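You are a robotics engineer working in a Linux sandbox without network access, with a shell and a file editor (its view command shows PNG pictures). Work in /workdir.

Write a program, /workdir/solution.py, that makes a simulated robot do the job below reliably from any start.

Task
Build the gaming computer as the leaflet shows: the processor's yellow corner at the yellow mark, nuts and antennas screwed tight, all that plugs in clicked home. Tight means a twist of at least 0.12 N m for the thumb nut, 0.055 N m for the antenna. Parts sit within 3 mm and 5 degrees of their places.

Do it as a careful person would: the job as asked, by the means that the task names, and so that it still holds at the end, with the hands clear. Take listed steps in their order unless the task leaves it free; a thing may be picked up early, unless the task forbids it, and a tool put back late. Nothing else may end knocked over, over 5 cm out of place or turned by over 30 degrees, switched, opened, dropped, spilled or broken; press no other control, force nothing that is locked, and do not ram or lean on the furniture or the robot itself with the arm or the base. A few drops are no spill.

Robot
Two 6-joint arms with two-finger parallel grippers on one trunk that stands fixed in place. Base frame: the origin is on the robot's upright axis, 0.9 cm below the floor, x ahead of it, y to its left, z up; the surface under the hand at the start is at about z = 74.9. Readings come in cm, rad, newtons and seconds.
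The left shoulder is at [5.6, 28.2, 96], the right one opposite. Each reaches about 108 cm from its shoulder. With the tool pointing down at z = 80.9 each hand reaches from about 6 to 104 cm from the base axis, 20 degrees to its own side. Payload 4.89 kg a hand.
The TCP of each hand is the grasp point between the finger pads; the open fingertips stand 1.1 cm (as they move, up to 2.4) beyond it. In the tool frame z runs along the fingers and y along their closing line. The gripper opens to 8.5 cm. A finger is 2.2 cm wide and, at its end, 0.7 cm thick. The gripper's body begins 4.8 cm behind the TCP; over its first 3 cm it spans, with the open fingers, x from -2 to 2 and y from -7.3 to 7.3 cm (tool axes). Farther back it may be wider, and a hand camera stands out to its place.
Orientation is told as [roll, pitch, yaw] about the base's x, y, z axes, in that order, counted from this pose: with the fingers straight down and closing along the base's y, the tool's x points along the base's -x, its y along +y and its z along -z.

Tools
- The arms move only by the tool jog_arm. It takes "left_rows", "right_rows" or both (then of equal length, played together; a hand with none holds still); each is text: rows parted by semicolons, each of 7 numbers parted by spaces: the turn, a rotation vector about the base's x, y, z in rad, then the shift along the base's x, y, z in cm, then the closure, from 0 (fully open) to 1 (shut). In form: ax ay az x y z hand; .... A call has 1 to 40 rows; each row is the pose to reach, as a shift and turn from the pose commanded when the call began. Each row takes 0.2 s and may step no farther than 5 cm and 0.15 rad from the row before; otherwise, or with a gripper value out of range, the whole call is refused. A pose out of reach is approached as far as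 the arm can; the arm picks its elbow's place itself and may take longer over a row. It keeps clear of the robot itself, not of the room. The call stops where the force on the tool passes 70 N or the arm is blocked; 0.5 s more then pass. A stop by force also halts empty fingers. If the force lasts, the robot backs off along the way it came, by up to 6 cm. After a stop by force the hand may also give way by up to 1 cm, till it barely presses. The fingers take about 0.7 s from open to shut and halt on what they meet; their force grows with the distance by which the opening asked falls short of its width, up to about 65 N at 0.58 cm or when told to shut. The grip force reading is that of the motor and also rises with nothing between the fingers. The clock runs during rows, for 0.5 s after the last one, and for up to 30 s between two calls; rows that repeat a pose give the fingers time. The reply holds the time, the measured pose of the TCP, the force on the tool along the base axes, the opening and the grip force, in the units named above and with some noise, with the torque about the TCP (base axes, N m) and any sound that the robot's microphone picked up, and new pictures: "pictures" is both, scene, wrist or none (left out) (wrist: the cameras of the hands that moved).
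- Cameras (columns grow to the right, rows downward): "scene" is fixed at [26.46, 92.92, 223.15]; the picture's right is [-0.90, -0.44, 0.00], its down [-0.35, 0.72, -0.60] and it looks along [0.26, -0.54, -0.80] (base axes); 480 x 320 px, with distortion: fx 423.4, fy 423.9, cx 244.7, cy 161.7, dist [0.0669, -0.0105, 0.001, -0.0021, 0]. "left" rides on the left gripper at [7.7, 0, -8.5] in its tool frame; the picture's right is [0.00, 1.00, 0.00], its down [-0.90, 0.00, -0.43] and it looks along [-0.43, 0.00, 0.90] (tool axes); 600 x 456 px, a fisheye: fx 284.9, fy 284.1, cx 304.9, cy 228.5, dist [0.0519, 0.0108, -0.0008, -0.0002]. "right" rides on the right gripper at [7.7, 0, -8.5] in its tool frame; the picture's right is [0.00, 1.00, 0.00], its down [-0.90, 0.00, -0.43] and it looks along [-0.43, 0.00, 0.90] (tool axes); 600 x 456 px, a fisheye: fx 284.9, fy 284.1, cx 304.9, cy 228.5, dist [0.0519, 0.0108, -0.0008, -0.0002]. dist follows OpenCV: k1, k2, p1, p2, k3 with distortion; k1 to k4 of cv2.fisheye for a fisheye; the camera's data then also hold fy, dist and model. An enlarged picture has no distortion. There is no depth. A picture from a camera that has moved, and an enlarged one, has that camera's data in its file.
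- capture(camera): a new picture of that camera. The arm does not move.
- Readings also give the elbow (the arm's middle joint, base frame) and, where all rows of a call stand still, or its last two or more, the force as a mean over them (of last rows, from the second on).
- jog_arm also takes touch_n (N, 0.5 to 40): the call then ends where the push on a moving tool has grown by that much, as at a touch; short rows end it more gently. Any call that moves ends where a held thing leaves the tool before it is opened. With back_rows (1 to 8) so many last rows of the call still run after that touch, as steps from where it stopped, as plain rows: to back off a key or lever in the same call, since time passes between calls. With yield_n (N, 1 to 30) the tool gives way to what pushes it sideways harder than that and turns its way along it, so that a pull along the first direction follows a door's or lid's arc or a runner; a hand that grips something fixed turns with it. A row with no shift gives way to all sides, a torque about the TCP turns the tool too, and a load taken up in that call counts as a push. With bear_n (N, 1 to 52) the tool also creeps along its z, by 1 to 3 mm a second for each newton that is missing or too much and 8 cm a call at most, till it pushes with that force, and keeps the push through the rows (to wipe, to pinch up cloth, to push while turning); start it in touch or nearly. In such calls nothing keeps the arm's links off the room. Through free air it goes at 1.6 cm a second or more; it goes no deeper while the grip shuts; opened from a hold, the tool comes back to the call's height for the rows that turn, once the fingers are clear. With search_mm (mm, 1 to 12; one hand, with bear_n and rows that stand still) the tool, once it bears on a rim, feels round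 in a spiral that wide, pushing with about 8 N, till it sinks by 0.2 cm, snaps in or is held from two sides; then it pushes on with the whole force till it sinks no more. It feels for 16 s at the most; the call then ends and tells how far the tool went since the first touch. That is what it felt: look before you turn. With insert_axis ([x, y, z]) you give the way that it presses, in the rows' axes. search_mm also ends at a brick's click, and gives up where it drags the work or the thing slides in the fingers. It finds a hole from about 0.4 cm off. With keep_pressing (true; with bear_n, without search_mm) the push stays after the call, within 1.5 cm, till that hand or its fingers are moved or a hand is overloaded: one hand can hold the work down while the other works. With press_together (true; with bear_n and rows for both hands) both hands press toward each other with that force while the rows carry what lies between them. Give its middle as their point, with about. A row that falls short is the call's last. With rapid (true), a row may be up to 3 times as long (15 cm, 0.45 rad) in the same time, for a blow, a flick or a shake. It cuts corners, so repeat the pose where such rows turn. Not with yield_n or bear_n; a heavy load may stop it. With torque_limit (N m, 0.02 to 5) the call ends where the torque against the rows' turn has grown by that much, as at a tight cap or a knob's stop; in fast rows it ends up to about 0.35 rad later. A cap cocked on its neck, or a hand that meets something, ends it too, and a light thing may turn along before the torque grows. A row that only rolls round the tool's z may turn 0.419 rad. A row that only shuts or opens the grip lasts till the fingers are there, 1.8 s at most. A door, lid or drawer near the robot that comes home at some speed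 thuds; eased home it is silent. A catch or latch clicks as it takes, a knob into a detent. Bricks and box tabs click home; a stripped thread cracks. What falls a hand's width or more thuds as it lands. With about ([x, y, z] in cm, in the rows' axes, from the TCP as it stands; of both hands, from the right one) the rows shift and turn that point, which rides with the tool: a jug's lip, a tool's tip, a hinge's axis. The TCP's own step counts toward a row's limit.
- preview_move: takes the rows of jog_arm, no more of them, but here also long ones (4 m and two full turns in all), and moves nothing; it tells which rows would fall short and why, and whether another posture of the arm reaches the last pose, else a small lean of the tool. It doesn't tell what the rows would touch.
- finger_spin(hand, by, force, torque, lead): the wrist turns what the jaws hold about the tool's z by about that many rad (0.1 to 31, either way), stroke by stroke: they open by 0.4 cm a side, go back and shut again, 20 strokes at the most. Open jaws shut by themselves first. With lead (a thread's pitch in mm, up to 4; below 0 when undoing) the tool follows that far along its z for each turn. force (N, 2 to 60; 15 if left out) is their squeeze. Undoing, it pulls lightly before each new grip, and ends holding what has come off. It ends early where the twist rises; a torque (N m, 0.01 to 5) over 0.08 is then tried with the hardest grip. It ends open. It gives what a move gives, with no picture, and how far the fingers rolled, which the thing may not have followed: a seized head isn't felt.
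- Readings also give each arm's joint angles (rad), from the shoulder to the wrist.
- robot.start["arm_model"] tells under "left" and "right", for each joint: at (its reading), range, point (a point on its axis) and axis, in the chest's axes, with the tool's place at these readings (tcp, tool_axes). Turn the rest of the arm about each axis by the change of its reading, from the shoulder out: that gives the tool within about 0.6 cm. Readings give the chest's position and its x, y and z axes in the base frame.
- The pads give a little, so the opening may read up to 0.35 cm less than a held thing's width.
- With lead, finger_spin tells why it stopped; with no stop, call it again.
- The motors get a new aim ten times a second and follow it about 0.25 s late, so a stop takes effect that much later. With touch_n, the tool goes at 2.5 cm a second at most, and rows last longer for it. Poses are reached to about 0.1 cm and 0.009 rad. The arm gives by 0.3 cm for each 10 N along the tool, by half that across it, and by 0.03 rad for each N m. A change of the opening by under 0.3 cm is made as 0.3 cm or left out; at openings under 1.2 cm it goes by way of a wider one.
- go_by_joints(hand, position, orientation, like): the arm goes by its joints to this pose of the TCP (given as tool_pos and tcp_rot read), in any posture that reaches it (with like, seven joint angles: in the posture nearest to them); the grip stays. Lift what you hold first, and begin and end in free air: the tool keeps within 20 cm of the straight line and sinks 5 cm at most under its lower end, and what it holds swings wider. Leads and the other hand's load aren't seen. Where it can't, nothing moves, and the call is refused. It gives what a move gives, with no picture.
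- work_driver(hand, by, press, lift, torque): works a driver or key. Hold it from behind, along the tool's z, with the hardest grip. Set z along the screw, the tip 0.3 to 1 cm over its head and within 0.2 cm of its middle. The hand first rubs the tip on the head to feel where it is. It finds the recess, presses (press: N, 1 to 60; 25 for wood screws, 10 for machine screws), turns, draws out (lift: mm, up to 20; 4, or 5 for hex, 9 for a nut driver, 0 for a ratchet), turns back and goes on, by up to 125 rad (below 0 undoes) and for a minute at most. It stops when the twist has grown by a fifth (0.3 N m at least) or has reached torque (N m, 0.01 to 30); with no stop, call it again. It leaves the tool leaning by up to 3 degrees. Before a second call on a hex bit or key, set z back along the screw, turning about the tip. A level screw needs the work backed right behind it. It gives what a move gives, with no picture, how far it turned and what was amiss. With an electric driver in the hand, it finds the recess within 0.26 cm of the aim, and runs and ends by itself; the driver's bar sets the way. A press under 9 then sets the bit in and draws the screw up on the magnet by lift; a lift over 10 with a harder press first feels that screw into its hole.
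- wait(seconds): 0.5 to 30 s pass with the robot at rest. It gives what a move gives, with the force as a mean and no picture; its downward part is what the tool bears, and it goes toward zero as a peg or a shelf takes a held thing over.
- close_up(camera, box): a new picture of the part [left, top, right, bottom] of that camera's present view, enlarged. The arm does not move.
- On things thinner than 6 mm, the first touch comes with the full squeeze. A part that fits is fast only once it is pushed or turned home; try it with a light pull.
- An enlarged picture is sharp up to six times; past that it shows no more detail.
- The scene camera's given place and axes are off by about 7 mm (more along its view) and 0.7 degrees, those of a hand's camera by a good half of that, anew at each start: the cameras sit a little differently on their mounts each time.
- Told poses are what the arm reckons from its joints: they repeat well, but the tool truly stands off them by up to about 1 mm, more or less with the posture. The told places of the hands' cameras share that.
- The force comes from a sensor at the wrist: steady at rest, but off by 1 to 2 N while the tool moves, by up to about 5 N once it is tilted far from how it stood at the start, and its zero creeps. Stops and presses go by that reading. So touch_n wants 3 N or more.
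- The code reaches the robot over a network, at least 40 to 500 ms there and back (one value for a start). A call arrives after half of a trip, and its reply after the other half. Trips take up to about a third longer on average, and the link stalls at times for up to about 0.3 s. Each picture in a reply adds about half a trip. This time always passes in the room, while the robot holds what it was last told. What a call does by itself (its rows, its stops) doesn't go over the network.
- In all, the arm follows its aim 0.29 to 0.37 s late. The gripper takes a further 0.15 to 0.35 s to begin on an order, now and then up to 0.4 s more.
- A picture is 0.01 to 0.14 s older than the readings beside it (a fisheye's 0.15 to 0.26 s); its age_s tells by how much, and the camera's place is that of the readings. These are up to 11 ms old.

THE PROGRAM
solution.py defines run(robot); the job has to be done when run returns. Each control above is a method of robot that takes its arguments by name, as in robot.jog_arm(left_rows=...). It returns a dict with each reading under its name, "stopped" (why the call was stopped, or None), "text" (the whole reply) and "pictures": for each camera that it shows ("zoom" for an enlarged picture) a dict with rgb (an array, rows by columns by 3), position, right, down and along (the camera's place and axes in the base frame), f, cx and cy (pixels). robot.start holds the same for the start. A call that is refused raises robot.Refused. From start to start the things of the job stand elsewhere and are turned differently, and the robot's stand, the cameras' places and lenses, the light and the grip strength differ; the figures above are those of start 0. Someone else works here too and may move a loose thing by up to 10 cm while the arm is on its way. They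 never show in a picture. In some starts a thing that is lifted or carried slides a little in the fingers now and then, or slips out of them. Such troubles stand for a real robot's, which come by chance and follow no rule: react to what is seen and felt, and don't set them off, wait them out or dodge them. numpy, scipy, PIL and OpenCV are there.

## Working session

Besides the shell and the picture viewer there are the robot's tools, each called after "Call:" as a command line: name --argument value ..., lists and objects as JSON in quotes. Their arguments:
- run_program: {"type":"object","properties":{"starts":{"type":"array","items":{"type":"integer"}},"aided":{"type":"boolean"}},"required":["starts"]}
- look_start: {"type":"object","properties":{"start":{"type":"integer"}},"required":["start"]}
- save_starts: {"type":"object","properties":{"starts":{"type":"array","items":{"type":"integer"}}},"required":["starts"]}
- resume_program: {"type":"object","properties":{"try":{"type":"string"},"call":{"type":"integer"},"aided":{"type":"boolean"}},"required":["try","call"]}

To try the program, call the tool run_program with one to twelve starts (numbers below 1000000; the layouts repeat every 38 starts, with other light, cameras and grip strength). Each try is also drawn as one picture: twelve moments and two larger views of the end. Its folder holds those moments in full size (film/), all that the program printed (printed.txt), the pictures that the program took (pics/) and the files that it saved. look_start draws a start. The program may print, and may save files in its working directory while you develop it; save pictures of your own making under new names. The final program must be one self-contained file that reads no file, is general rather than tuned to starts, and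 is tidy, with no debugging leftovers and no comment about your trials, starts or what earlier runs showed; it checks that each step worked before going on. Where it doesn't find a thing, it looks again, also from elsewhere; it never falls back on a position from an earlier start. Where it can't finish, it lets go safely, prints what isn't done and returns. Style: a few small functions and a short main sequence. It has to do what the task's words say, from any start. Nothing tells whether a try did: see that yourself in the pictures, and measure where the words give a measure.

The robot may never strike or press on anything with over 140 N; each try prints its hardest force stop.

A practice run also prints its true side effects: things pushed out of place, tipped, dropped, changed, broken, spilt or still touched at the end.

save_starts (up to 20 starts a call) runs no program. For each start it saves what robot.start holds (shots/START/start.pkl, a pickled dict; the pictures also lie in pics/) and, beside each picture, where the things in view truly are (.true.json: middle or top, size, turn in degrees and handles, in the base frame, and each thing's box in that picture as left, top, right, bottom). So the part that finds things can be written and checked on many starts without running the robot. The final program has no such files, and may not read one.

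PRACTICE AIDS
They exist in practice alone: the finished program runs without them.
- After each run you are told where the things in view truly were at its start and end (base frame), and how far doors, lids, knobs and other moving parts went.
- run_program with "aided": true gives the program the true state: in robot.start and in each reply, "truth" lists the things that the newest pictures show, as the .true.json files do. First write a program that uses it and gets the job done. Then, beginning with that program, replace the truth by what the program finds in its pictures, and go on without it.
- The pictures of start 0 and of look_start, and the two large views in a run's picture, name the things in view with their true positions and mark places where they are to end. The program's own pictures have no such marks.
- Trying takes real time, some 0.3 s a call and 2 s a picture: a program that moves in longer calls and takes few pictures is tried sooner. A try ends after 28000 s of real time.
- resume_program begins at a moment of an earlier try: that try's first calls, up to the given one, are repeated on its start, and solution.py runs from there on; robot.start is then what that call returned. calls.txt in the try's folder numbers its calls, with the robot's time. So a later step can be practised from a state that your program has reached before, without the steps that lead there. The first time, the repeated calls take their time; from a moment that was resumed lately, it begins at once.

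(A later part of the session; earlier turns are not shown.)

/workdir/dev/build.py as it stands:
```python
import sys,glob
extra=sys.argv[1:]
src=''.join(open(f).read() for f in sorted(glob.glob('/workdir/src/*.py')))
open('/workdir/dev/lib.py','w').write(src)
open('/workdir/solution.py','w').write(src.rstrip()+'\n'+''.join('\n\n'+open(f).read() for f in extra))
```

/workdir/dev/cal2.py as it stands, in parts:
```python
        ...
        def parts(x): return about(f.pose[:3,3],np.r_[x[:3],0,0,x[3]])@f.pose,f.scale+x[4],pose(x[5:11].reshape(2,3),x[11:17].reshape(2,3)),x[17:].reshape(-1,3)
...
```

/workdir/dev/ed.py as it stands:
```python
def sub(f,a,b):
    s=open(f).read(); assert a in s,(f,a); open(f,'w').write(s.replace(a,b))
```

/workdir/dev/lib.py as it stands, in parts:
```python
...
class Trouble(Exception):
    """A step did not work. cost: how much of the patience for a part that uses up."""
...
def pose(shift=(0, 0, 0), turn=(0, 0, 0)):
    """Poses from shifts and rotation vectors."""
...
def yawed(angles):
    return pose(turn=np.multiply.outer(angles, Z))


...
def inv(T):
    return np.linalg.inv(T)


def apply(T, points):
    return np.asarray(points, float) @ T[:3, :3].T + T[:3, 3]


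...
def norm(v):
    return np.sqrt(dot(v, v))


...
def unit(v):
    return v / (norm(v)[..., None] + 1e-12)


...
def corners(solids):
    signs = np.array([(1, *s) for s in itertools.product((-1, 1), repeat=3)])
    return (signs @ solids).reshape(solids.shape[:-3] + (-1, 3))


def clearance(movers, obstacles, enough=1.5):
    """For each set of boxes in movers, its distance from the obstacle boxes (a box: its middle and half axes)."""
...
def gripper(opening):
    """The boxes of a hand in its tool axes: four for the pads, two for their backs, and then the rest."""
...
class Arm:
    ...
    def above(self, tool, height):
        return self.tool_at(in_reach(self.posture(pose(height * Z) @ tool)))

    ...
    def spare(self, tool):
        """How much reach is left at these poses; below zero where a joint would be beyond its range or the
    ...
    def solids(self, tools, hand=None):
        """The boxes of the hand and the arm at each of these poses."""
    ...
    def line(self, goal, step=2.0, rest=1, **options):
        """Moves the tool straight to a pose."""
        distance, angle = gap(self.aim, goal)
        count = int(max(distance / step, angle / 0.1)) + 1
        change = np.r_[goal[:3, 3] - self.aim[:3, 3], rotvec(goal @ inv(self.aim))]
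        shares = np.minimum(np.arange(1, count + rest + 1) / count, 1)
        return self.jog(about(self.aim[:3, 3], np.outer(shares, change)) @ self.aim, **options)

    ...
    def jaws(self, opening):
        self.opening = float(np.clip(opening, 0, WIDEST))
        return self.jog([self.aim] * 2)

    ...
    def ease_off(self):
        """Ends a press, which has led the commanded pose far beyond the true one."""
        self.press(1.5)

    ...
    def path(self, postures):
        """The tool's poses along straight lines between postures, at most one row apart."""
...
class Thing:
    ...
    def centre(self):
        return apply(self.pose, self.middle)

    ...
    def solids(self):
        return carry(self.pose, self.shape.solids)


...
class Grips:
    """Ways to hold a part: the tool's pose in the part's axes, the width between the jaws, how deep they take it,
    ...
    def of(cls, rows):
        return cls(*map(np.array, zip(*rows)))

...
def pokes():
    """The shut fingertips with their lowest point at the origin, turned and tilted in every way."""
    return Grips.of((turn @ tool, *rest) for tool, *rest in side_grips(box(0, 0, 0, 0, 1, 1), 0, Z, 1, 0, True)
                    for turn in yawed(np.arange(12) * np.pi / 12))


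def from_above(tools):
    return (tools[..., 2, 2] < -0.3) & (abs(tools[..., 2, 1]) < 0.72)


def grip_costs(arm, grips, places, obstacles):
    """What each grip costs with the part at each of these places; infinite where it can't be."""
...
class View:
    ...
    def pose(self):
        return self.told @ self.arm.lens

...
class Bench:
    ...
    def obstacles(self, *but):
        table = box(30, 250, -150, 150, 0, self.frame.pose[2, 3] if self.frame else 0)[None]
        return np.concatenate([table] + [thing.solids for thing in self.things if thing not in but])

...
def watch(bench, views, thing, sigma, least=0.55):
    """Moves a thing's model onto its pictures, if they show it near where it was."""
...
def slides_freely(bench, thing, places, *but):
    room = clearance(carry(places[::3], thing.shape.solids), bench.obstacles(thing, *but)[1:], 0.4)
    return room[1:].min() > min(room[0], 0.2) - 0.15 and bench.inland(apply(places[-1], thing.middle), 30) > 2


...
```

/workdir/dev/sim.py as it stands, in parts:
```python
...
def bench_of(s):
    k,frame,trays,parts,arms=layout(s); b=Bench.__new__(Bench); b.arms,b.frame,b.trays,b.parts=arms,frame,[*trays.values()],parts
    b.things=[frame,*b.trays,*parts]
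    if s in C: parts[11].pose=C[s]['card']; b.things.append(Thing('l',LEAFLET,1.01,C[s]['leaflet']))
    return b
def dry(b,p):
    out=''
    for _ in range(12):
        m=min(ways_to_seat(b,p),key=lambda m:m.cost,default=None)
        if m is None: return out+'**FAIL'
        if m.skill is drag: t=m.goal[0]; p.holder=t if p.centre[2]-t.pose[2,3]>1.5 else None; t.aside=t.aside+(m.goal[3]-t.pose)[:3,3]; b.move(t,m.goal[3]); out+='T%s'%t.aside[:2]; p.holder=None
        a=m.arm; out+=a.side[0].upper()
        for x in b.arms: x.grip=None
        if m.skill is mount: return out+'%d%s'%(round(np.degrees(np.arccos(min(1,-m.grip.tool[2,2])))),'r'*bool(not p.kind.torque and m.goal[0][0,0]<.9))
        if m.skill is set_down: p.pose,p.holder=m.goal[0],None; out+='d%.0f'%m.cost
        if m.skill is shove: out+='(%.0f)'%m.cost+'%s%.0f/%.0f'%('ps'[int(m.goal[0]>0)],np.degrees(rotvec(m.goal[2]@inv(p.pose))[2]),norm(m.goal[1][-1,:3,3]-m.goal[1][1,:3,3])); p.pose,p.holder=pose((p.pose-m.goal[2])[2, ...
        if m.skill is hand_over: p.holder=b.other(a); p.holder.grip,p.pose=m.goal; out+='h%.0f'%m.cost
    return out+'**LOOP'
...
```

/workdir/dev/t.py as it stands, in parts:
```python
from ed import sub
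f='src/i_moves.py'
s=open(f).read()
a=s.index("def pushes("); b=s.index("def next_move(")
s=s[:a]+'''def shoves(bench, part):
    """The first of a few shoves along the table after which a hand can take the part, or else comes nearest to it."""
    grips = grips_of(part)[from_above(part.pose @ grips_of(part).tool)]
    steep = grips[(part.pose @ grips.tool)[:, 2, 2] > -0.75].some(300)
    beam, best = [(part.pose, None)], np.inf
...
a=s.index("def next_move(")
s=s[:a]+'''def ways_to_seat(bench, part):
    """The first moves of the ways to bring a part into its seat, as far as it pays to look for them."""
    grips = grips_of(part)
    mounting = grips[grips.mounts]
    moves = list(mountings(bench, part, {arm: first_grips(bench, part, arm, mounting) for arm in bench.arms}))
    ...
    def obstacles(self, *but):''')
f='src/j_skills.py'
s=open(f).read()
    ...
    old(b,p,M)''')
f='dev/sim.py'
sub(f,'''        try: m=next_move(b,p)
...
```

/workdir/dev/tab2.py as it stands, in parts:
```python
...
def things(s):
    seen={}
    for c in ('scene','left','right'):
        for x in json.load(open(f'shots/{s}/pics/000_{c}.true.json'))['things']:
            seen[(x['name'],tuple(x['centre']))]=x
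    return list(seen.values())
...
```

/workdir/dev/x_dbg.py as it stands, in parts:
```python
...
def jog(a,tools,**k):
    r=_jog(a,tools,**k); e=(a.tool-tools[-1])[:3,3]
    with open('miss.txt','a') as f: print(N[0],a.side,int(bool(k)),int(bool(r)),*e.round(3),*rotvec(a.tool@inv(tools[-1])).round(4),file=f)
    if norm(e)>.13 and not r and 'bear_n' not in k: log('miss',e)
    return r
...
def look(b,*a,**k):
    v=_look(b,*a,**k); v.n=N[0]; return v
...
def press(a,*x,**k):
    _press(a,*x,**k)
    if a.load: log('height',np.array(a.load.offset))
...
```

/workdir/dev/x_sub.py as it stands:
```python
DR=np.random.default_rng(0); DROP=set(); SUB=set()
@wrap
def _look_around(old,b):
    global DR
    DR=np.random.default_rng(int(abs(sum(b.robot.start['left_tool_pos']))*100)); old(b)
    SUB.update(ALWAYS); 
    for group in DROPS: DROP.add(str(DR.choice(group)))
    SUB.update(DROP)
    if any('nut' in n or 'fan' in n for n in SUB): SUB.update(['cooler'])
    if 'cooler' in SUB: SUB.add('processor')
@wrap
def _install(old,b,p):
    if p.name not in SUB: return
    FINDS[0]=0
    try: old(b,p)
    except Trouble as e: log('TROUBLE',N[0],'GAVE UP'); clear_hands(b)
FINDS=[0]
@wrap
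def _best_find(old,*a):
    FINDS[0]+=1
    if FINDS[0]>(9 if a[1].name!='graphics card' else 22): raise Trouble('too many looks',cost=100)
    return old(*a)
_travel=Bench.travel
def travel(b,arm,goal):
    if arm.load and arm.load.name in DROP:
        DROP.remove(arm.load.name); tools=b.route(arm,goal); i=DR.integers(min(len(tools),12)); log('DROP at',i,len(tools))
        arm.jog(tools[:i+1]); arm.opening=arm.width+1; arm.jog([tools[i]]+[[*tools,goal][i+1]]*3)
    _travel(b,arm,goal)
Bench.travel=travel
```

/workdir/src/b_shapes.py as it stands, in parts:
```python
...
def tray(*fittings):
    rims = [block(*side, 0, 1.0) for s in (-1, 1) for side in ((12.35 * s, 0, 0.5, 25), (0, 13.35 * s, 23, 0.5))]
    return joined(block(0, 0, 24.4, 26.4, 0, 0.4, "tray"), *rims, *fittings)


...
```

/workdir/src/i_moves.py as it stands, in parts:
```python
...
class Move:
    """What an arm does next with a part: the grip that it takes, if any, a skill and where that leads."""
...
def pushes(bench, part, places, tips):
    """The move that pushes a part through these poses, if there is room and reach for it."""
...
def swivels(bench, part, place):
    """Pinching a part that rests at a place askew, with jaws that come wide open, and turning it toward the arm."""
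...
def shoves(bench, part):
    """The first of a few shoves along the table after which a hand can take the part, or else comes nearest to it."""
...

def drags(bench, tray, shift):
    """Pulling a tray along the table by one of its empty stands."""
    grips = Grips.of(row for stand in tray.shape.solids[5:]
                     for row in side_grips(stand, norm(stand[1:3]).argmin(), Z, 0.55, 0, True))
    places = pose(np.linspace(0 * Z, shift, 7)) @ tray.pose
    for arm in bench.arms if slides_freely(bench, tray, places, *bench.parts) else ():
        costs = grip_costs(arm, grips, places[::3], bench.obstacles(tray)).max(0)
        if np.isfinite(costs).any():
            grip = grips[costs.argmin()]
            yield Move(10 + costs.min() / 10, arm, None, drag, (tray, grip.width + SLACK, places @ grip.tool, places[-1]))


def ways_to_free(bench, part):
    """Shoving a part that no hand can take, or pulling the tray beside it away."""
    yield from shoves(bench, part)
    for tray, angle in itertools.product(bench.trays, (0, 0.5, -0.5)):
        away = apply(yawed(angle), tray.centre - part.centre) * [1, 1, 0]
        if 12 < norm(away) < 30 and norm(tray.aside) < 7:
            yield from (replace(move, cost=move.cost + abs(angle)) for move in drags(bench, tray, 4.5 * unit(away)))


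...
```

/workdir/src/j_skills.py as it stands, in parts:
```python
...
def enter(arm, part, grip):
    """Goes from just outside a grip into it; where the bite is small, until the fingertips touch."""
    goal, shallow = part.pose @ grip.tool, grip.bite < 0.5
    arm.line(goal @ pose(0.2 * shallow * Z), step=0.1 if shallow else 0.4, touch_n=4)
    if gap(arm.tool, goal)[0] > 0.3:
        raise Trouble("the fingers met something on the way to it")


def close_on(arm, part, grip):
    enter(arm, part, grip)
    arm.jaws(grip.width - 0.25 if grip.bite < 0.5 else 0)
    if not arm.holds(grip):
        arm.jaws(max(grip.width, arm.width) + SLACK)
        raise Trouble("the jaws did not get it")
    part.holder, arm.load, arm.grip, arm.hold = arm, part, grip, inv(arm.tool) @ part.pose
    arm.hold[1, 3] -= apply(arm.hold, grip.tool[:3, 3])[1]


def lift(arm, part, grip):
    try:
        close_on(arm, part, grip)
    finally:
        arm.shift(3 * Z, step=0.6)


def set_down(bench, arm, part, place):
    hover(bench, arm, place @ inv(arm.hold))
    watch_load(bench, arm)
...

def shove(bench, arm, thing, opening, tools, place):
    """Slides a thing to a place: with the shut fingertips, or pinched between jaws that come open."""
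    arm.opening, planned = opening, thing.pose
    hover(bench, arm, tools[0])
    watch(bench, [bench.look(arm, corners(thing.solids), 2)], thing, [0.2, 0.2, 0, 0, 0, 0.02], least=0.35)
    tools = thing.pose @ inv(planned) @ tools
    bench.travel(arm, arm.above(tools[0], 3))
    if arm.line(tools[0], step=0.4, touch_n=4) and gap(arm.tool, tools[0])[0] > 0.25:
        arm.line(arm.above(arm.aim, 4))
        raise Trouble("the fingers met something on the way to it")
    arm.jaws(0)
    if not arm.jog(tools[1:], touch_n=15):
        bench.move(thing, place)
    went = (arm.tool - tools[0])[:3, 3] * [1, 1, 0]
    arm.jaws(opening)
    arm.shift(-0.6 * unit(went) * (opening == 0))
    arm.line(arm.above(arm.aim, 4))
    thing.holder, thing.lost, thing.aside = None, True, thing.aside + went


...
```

View /workdir/dev/m.png

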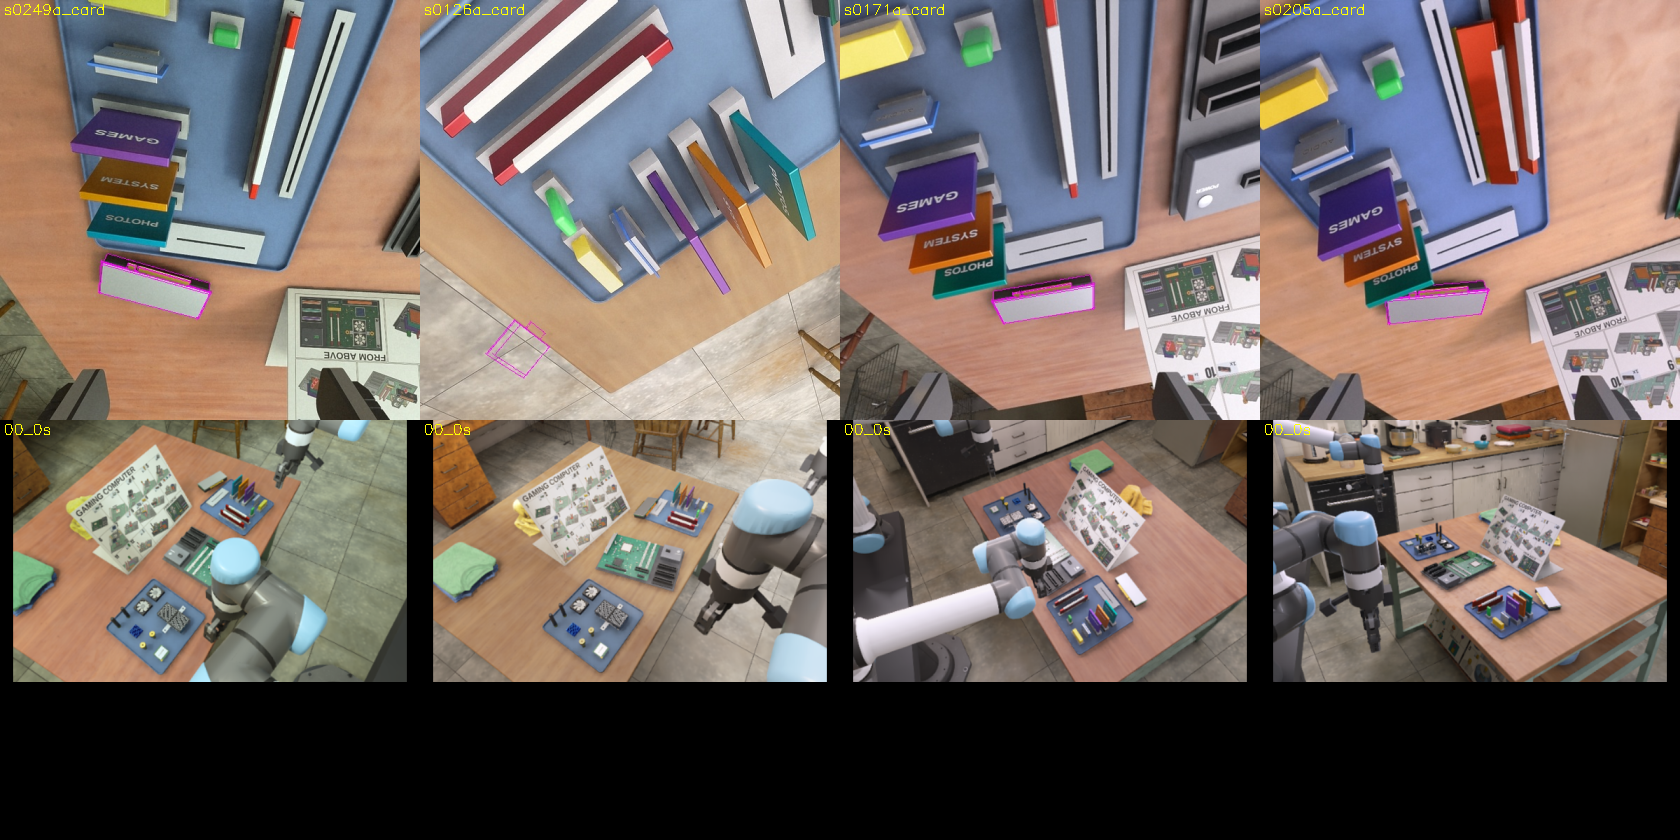

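```bash
cd /workdir && cp -r src /tmp/src_before_pulls && cat > /tmp/e.py <<'E'
import sys; sys.path.insert(0,'dev')
from ed import sub
sub('src/i_moves.py','''def drags(bench, tray, shift):
    """Pulling a tray along the table by one of its empty stands."""
    grips = Grips.of(row for stand in tray.shape.solids[5:]
''','''def pulls(bench, part):
    """Bearing on a part with the shut fingertips and drawing it toward an arm; the nearer it comes, the better."""
    inward = unit(min((arm.base - part.centre for arm in bench.arms), key=norm) * [1, 1, 0])
    top = np.r_[part.centre[:2], corners(part.solids)[:, 2].max() + 0.2]
    for angle, length in itertools.product((0, 0.4, -0.4, 0.8, -0.8), (2.5, 4, 6, 8)):
        shifts = np.outer(np.linspace(0, length, 7), apply(yawed(angle), inward))
        for move in pushes(bench, part, pose(shifts) @ part.pose, top + 0.5 * inward + shifts):
            yield replace(move, cost=12 - 0.4 * length * np.cos(angle), skill=pull)


def drags(bench, tray, shift):
    """Pulling a tray along the table by one of its empty stands."""
    grips = Grips.of(row for stand in tray.shape.solids[5:] if norm(stand[1:3]).min() < 1.8
''')
sub('src/i_moves.py','''    yield from shoves(bench, part)
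''','''    yield from swivels(bench, part, part.pose)
    yield from pulls(bench, part)
''')
sub('src/i_moves.py','Move(10 + costs.min() / 10, arm, None, drag,','Move(11 + costs.min() / 10, arm, None, drag,')
sub('src/j_skills.py','''def shove(bench, arm, thing, opening, tools, place):
    """Slides a thing to a place: with the shut fingertips, or pinched between jaws that come open."""
    arm.opening''','''def reach_down(bench, arm, thing, opening, tools):
    """Goes to the first of some poses at a thing; returns them all, moved to where the thing is seen."""
    arm.opening''')
sub('src/j_skills.py','''        raise Trouble("the fingers met something on the way to it")
    arm.jaws(0)
''','''        raise Trouble("the fingers met something on the way to it")
    return tools


def pull(bench, arm, part, opening, tools, place):
    """Slides a part to a place under the weight of the fingertips."""
    tools = reach_down(bench, arm, part, opening, tools)
    arm.press(12)
    arm.jog(tools[1:] @ inv(tools[0]) @ arm.aim, bear_n=12, insert_axis=[0, 0, -1])
    arm.aim = arm.tool
    arm.ease_off()
    arm.line(arm.above(arm.aim, 5))
    part.pose, part.holder = place, None
    watch(bench, [bench.look(arm, corners(part.solids), 2)], part, [0.2, 0.2, 0.1, 0.02, 0.02, 0.03], least=0.35)
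    part.lost = True


def shove(bench, arm, thing, opening, tools, place):
    """Slides a thing to a place: ahead of the shut fingertips, or pinched between jaws that come open."""
    tools = reach_down(bench, arm, thing, opening, tools)
    arm.jaws(0)
''')
sub('dev/sim.py',"        if m.skill is shove: out+='(%.0f)'%m.cost+'%s%.0f/%.0f'%('ps'[int(m.goal[0]>0)]","        if m.skill in(shove,pull): out+='(%.0f)'%m.cost+'%s%.0f/%.0f '%('psP'[int(m.goal[0]>0)+2*(m.skill is pull)]")
E
python /tmp/e.py; python dev/build.py dev/x_dbg.py; grep -n "RIGHT_TRAY\|^def tray" -A8 src/b_shapes.py | head -50
(ONLY=11 timeout 500 python dev/sim.py 1 4 6 7 10 12 13 > /tmp/o1 2>&1 &  ONLY=11 timeout 500 python dev/sim.py 14 17 19 22 23 24 > /tmp/o2 2>&1; wait); cat /tmp/o1 /tmp/o2
```

```text
93:def tray(*fittings):
94-    rims = [block(*side, 0, 1.0) for s in (-1, 1) for side in ((12.35 * s, 0, 0.5, 25), (0, 13.35 * s, 23, 0.5))]
95-    return joined(block(0, 0, 24.4, 26.4, 0, 0.4, "tray"), *rims, *fittings)
96-
97-
98-POWER_BUTTON = hull(13.2, 14.9, 6.7, 8.4, 3.5, 4.3)
99-FRAME = joined(
100-    block(0, 0, 32.9, 20.9, 0.8, 1.2, "grey"), block(-5.32, 0, 21.85, 19.6, 1.84, 2, "board"),
101-    block(-15, 3.2, 1.59, 12.46, 2, 3.6, "white"), block(11.6, 6.2, 8.36, 6.95, 1.2, 3.58, "grey"),
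--
112:RIGHT_TRAY = tray(
113-    block(6.5, -10, 6.36, 2.11, 0.4, 1.51, "grey"), block(6.5, -6.2, 3.55, 1.49, 0.4, 1.32, "grey"),
114-    block(-0.5, -9, 2.54, 1.8, 0.4, 1.35, "grey"), block(-2, 10.4, 12.6, 4.3, 0.4, 1.33, "grey"),
115-    *(block(x, -4, 1.49, 14.6, 0.4, 1.1, "grey") for x in (-9.2, -5.2)),
116-    *(block(6, y, 8.35, 2.04, 0.4, 2.33, "grey") for y in (-2.2, 1.4, 5)))
117-LEAFLET = joined(block(0, 15.3, 42, 29.7, -0.3, 0, "white").moved(pose(turn=np.pi / 3 * X)), hull(-21, 21, 2, 31, 0, 3))
118-STANDING = from_axes(X, Z, -Y)
119-
120-
1 ca:T[-4.31 -1.3 ]RR(9)s37/0 Rh5L0(18s)
4 ca:T[-4.38  1.02]RR(10)P-0/5 T[-8.44  2.96]RR(11)P-0/3 Rh7L0(30s)
6 ca:T[-3.52 -2.8 ]RT[-7.04 -5.61]R**FAIL(14s)
7 ca:R(11)s-37/0 Rh7L0
10 ca:R(11)P0/3 T[-4.5   0.09]RR(10)P0/5 R(10)s-28/0 Rh7L8(25s)
12 ca:Rh7L0
13 ca:R(4)s-18/0 Rh7L8(11s)
14 ca:Lh8R0
17 ca:T[-4.5  -0.08]RR(10)P0/5 T[-8.89 -1.06]RR(5)s-18/0 Rh7L0(29s)
19 ca:T[-4.5   0.08]RR(10)P-0/7 T[-8.68  1.74]RR(10)P-0/5 Rh6L8(30s)
22 ca:R(11)s23/0 Rh7L0(11s)
23 ca:T[-3.78 -2.44]RR(10)P-0/5 T[-7.88 -4.29]RR(9)s37/0 Rh9L15(29s)
24 ca:Rh10Lh4R0
```

```bash
cd /workdir && cat > /tmp/c.py <<'E'
import sys; sys.path.insert(0,'dev')
from sim import *
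np.set_printoptions(precision=1,suppress=True,linewidth=200)
b=bench_of(6); p=b.parts[11]; a=b.arms[1]
for q in b.parts[:11]: q.pose,q.holder=q.home,b.frame
p.holder=None
t=b.trays[1]; print(t.pose[:3,3],t.pose[:3,1],b.frame.pose[:3,3],b.frame.pose[:3,1],b.things[-1].pose[:3,3]); b.move(t,pose([-7,-5.6,0])@t.pose)
inward=unit((a.base-p.centre)*[1,1,0]); top=np.r_[p.centre[:2], corners(p.solids)[:, 2].max() + 0.2]
for ang in (0,.4,-.4,.8,-.8):
    print(ang,[slides_freely(b,p,pose(np.outer(np.linspace(0,L,7),apply(yawed(ang),inward)))@p.pose) for L in (2.5,4,6,8)])
for off in (0.5,1.5,2.5):
    T=pose(top+off*inward)@pokes().tool; sp=np.minimum(a.spare(T),a.spare(pose(3*Z)@T)); ok=(sp>0)&from_above(T)
    print(off,ok.sum(),sp.max(),np.isfinite(grip_costs(a,pokes(),pose(top+off*inward)[None],b.obstacles(p))).sum())
    S=a.solids(T[ok],gripper(.7))
    for th in b.things:
        if th is not p:
            c=clearance(S,th.solids,1)
            if c.min()<.3: print('  ',th.name,c)
E
python /tmp/c.py
```

```text
[ 94.3 -17.6  73.5] [1.  0.3 0. ] [87.7 15.9 73.5] [ 0.4 -0.9  0. ] [111.4  18.   72.7]
0 [np.True_, np.True_, np.True_, np.True_]
0.4 [np.True_, np.True_, np.True_, np.True_]
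-0.4 [np.True_, np.True_, np.True_, np.True_]
0.8 [np.True_, np.True_, np.True_, np.True_]
-0.8 [np.True_, np.True_, np.True_, np.True_]
0.5 18 2.1252434395561295 0
   r [ 1.   1.   1.   1.   1.   1.   1.   1.   1.   0.1  0.4  0.3  0.3  0.7  0.8 -2.4 -2.6 -2.4]
   purple drive [-0.4 -0.2 -0.2 -2.2 -2.5 -2.6 -2.3 -2.6 -2.3 -1.9 -3.1 -3.2 -2.7 -3.2 -2.7 -1.6 -3.7 -3.8]
   orange drive [ 0.6  1.   1.  -0.5  0.7  0.6 -0.1  0.6 -0.1 -0.  -0.1 -0.1 -0.5 -0.1 -0.5 -0.7 -0.3 -0.4]
   flash key [ 1.   1.   1.   1.   1.   1.   1.   1.   1.  -0.7 -1.2 -0.1  1.  -0.1  1.  -2.6 -4.4 -1.6]
1.5 27 3.1245740552303545 5
   r [ 1.   1.   1.   1.   1.   1.   1.   1.   1.   1.   1.   1.   1.   1.   1.   1.   0.6  0.3  0.3  0.3  0.7  0.7 -2.5 -2.1 -2.4 -1.9 -1.9]
   purple drive [ 1.   1.   1.  -0.2 -0.  -0.2  0.7 -0.2 -0.2  0.7 -1.1 -1.4 -1.5 -1.2 -1.5 -1.2 -1.9 -2.3 -2.3 -2.  -2.3 -2.  -1.7 -2.7 -2.8 -3.  -3. ]
   orange drive [ 1.   1.   1.   0.7  1.   1.   1.   0.7  1.   1.   0.5  1.   1.   1.   1.   1.  -0.1  0.7  0.7  0.3  0.7  0.3 -0.1  0.6  0.6 -1.3 -1.3]
   teal drive [ 1.   1.   1.   1.   1.   1.   1.   1.   1.   1.   1.   1.   1.   1.   1.   1.   1.   1.   1.   1.   1.   1.   1.   1.   1.  -0.3 -0.3]
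   flash key [ 1.   1.   1.   1.   1.   1.   1.   1.   1.   1.   1.   1.   1.   1.   1.   1.  -1.  -1.6  0.1  0.6  0.1  0.6 -3.9 -4.9 -1.4 -2.1 -2.1]
2.5 39 4.123879352887116 13
   r [ 1.   1.   1.   1.   1.   1.   1.   1.   1.   1.   1.   1.   1.   1.   1.   1.   1.   1.   1.   1.   1.   1.   1.   1.   1.   0.6  0.4  0.3  0.3  0.3  1.   1.   1.   1.  -2.6 -2.5 -2.4 -2.  -2. ]
   purple drive [ 1.   1.   1.   1.   1.   1.   1.  -0.1  0.2  0.5  0.5 -0.1  0.5  0.5  1.  -0.5 -0.5 -0.5 -1.  -0.3  1.  -0.5 -1.  -0.3  1.  -1.  -1.6 -1.5 -1.5 -2.9  1.  -1.5 -1.5 -2.9 -1.7 -1.7 -1.8 -3.2 -3.2]
   orange drive [ 1.   1.   1.   1.   1.   1.   1.   1.   1.   1.   1.   1.   1.   1.   1.   1.   1.   1.   1.   1.   1.   1.   1.   1.   1.   0.4  1.   1.   1.  -0.7  1.   1.   1.  -0.7  0.2  1.   1.  -0.4 -0.4]
   teal drive [ 1.   1.   1.   1.   1.   1.   1.   1.   1.   1.   1.   1.   1.   1.   1.   1.   1.   1.   1.   1.   1.   1.   1.   1.   1.   1.   1.   1.   1.   1.   1.   1.   1.   1.   1.   1.   1.  -0.7 -0.7]
   flash key [ 1.   1.   1.   1.   1.   1.   1.   1.   1.   1.   1.   1.   1.   1.   1.   1.   1.   1.   1.   1.   1.   1.   1.   1.  -0.2 -1.4 -2.1 -0.1  0.   1.  -0.2 -0.1  0.   1.  -4.7 -4.8 -1.2 -3.1 -3.1]
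```

```bash
cd /workdir && cat > /tmp/e.py <<'E'
import sys; sys.path.insert(0,'dev')
from ed import sub
sub('src/i_moves.py','''    for angle, length in itertools.product((0, 0.4, -0.4, 0.8, -0.8), (2.5, 4, 6, 8)):
        shifts = np.outer(np.linspace(0, length, 7), apply(yawed(angle), inward))
        for move in pushes(bench, part, pose(shifts) @ part.pose, top + 0.5 * inward + shifts):
            yield replace(move, cost=12 - 0.4 * length * np.cos(angle), skill=pull)
''','''    for angle, length, ahead in itertools.product((0, 0.4, -0.4, 0.8, -0.8), (1.5, 2.7, 4, 6, 8), (0.07, 0.25)):
        shifts = np.outer(np.linspace(0, length, 7), apply(yawed(angle), inward))
        for move in pushes(bench, part, pose(shifts) @ part.pose, top + ahead * np.median(part.size) * inward + shifts):
            yield replace(move, cost=12 + ahead - 0.4 * length * np.cos(angle), skill=pull)
''')
E
python /tmp/e.py; cat > dev/x_cfg.py <<'E'
ALWAYS=['graphics card']
DROPS=[]
CAP=2000
E
python dev/build.py dev/x_dbg.py dev/x_sub.py dev/x_cfg.py; ONLY=11 timeout 500 python dev/sim.py 6
```

```text
6 ca:T[-3.52 -2.8 ]RT[-7.04 -5.61]R**FAIL
```

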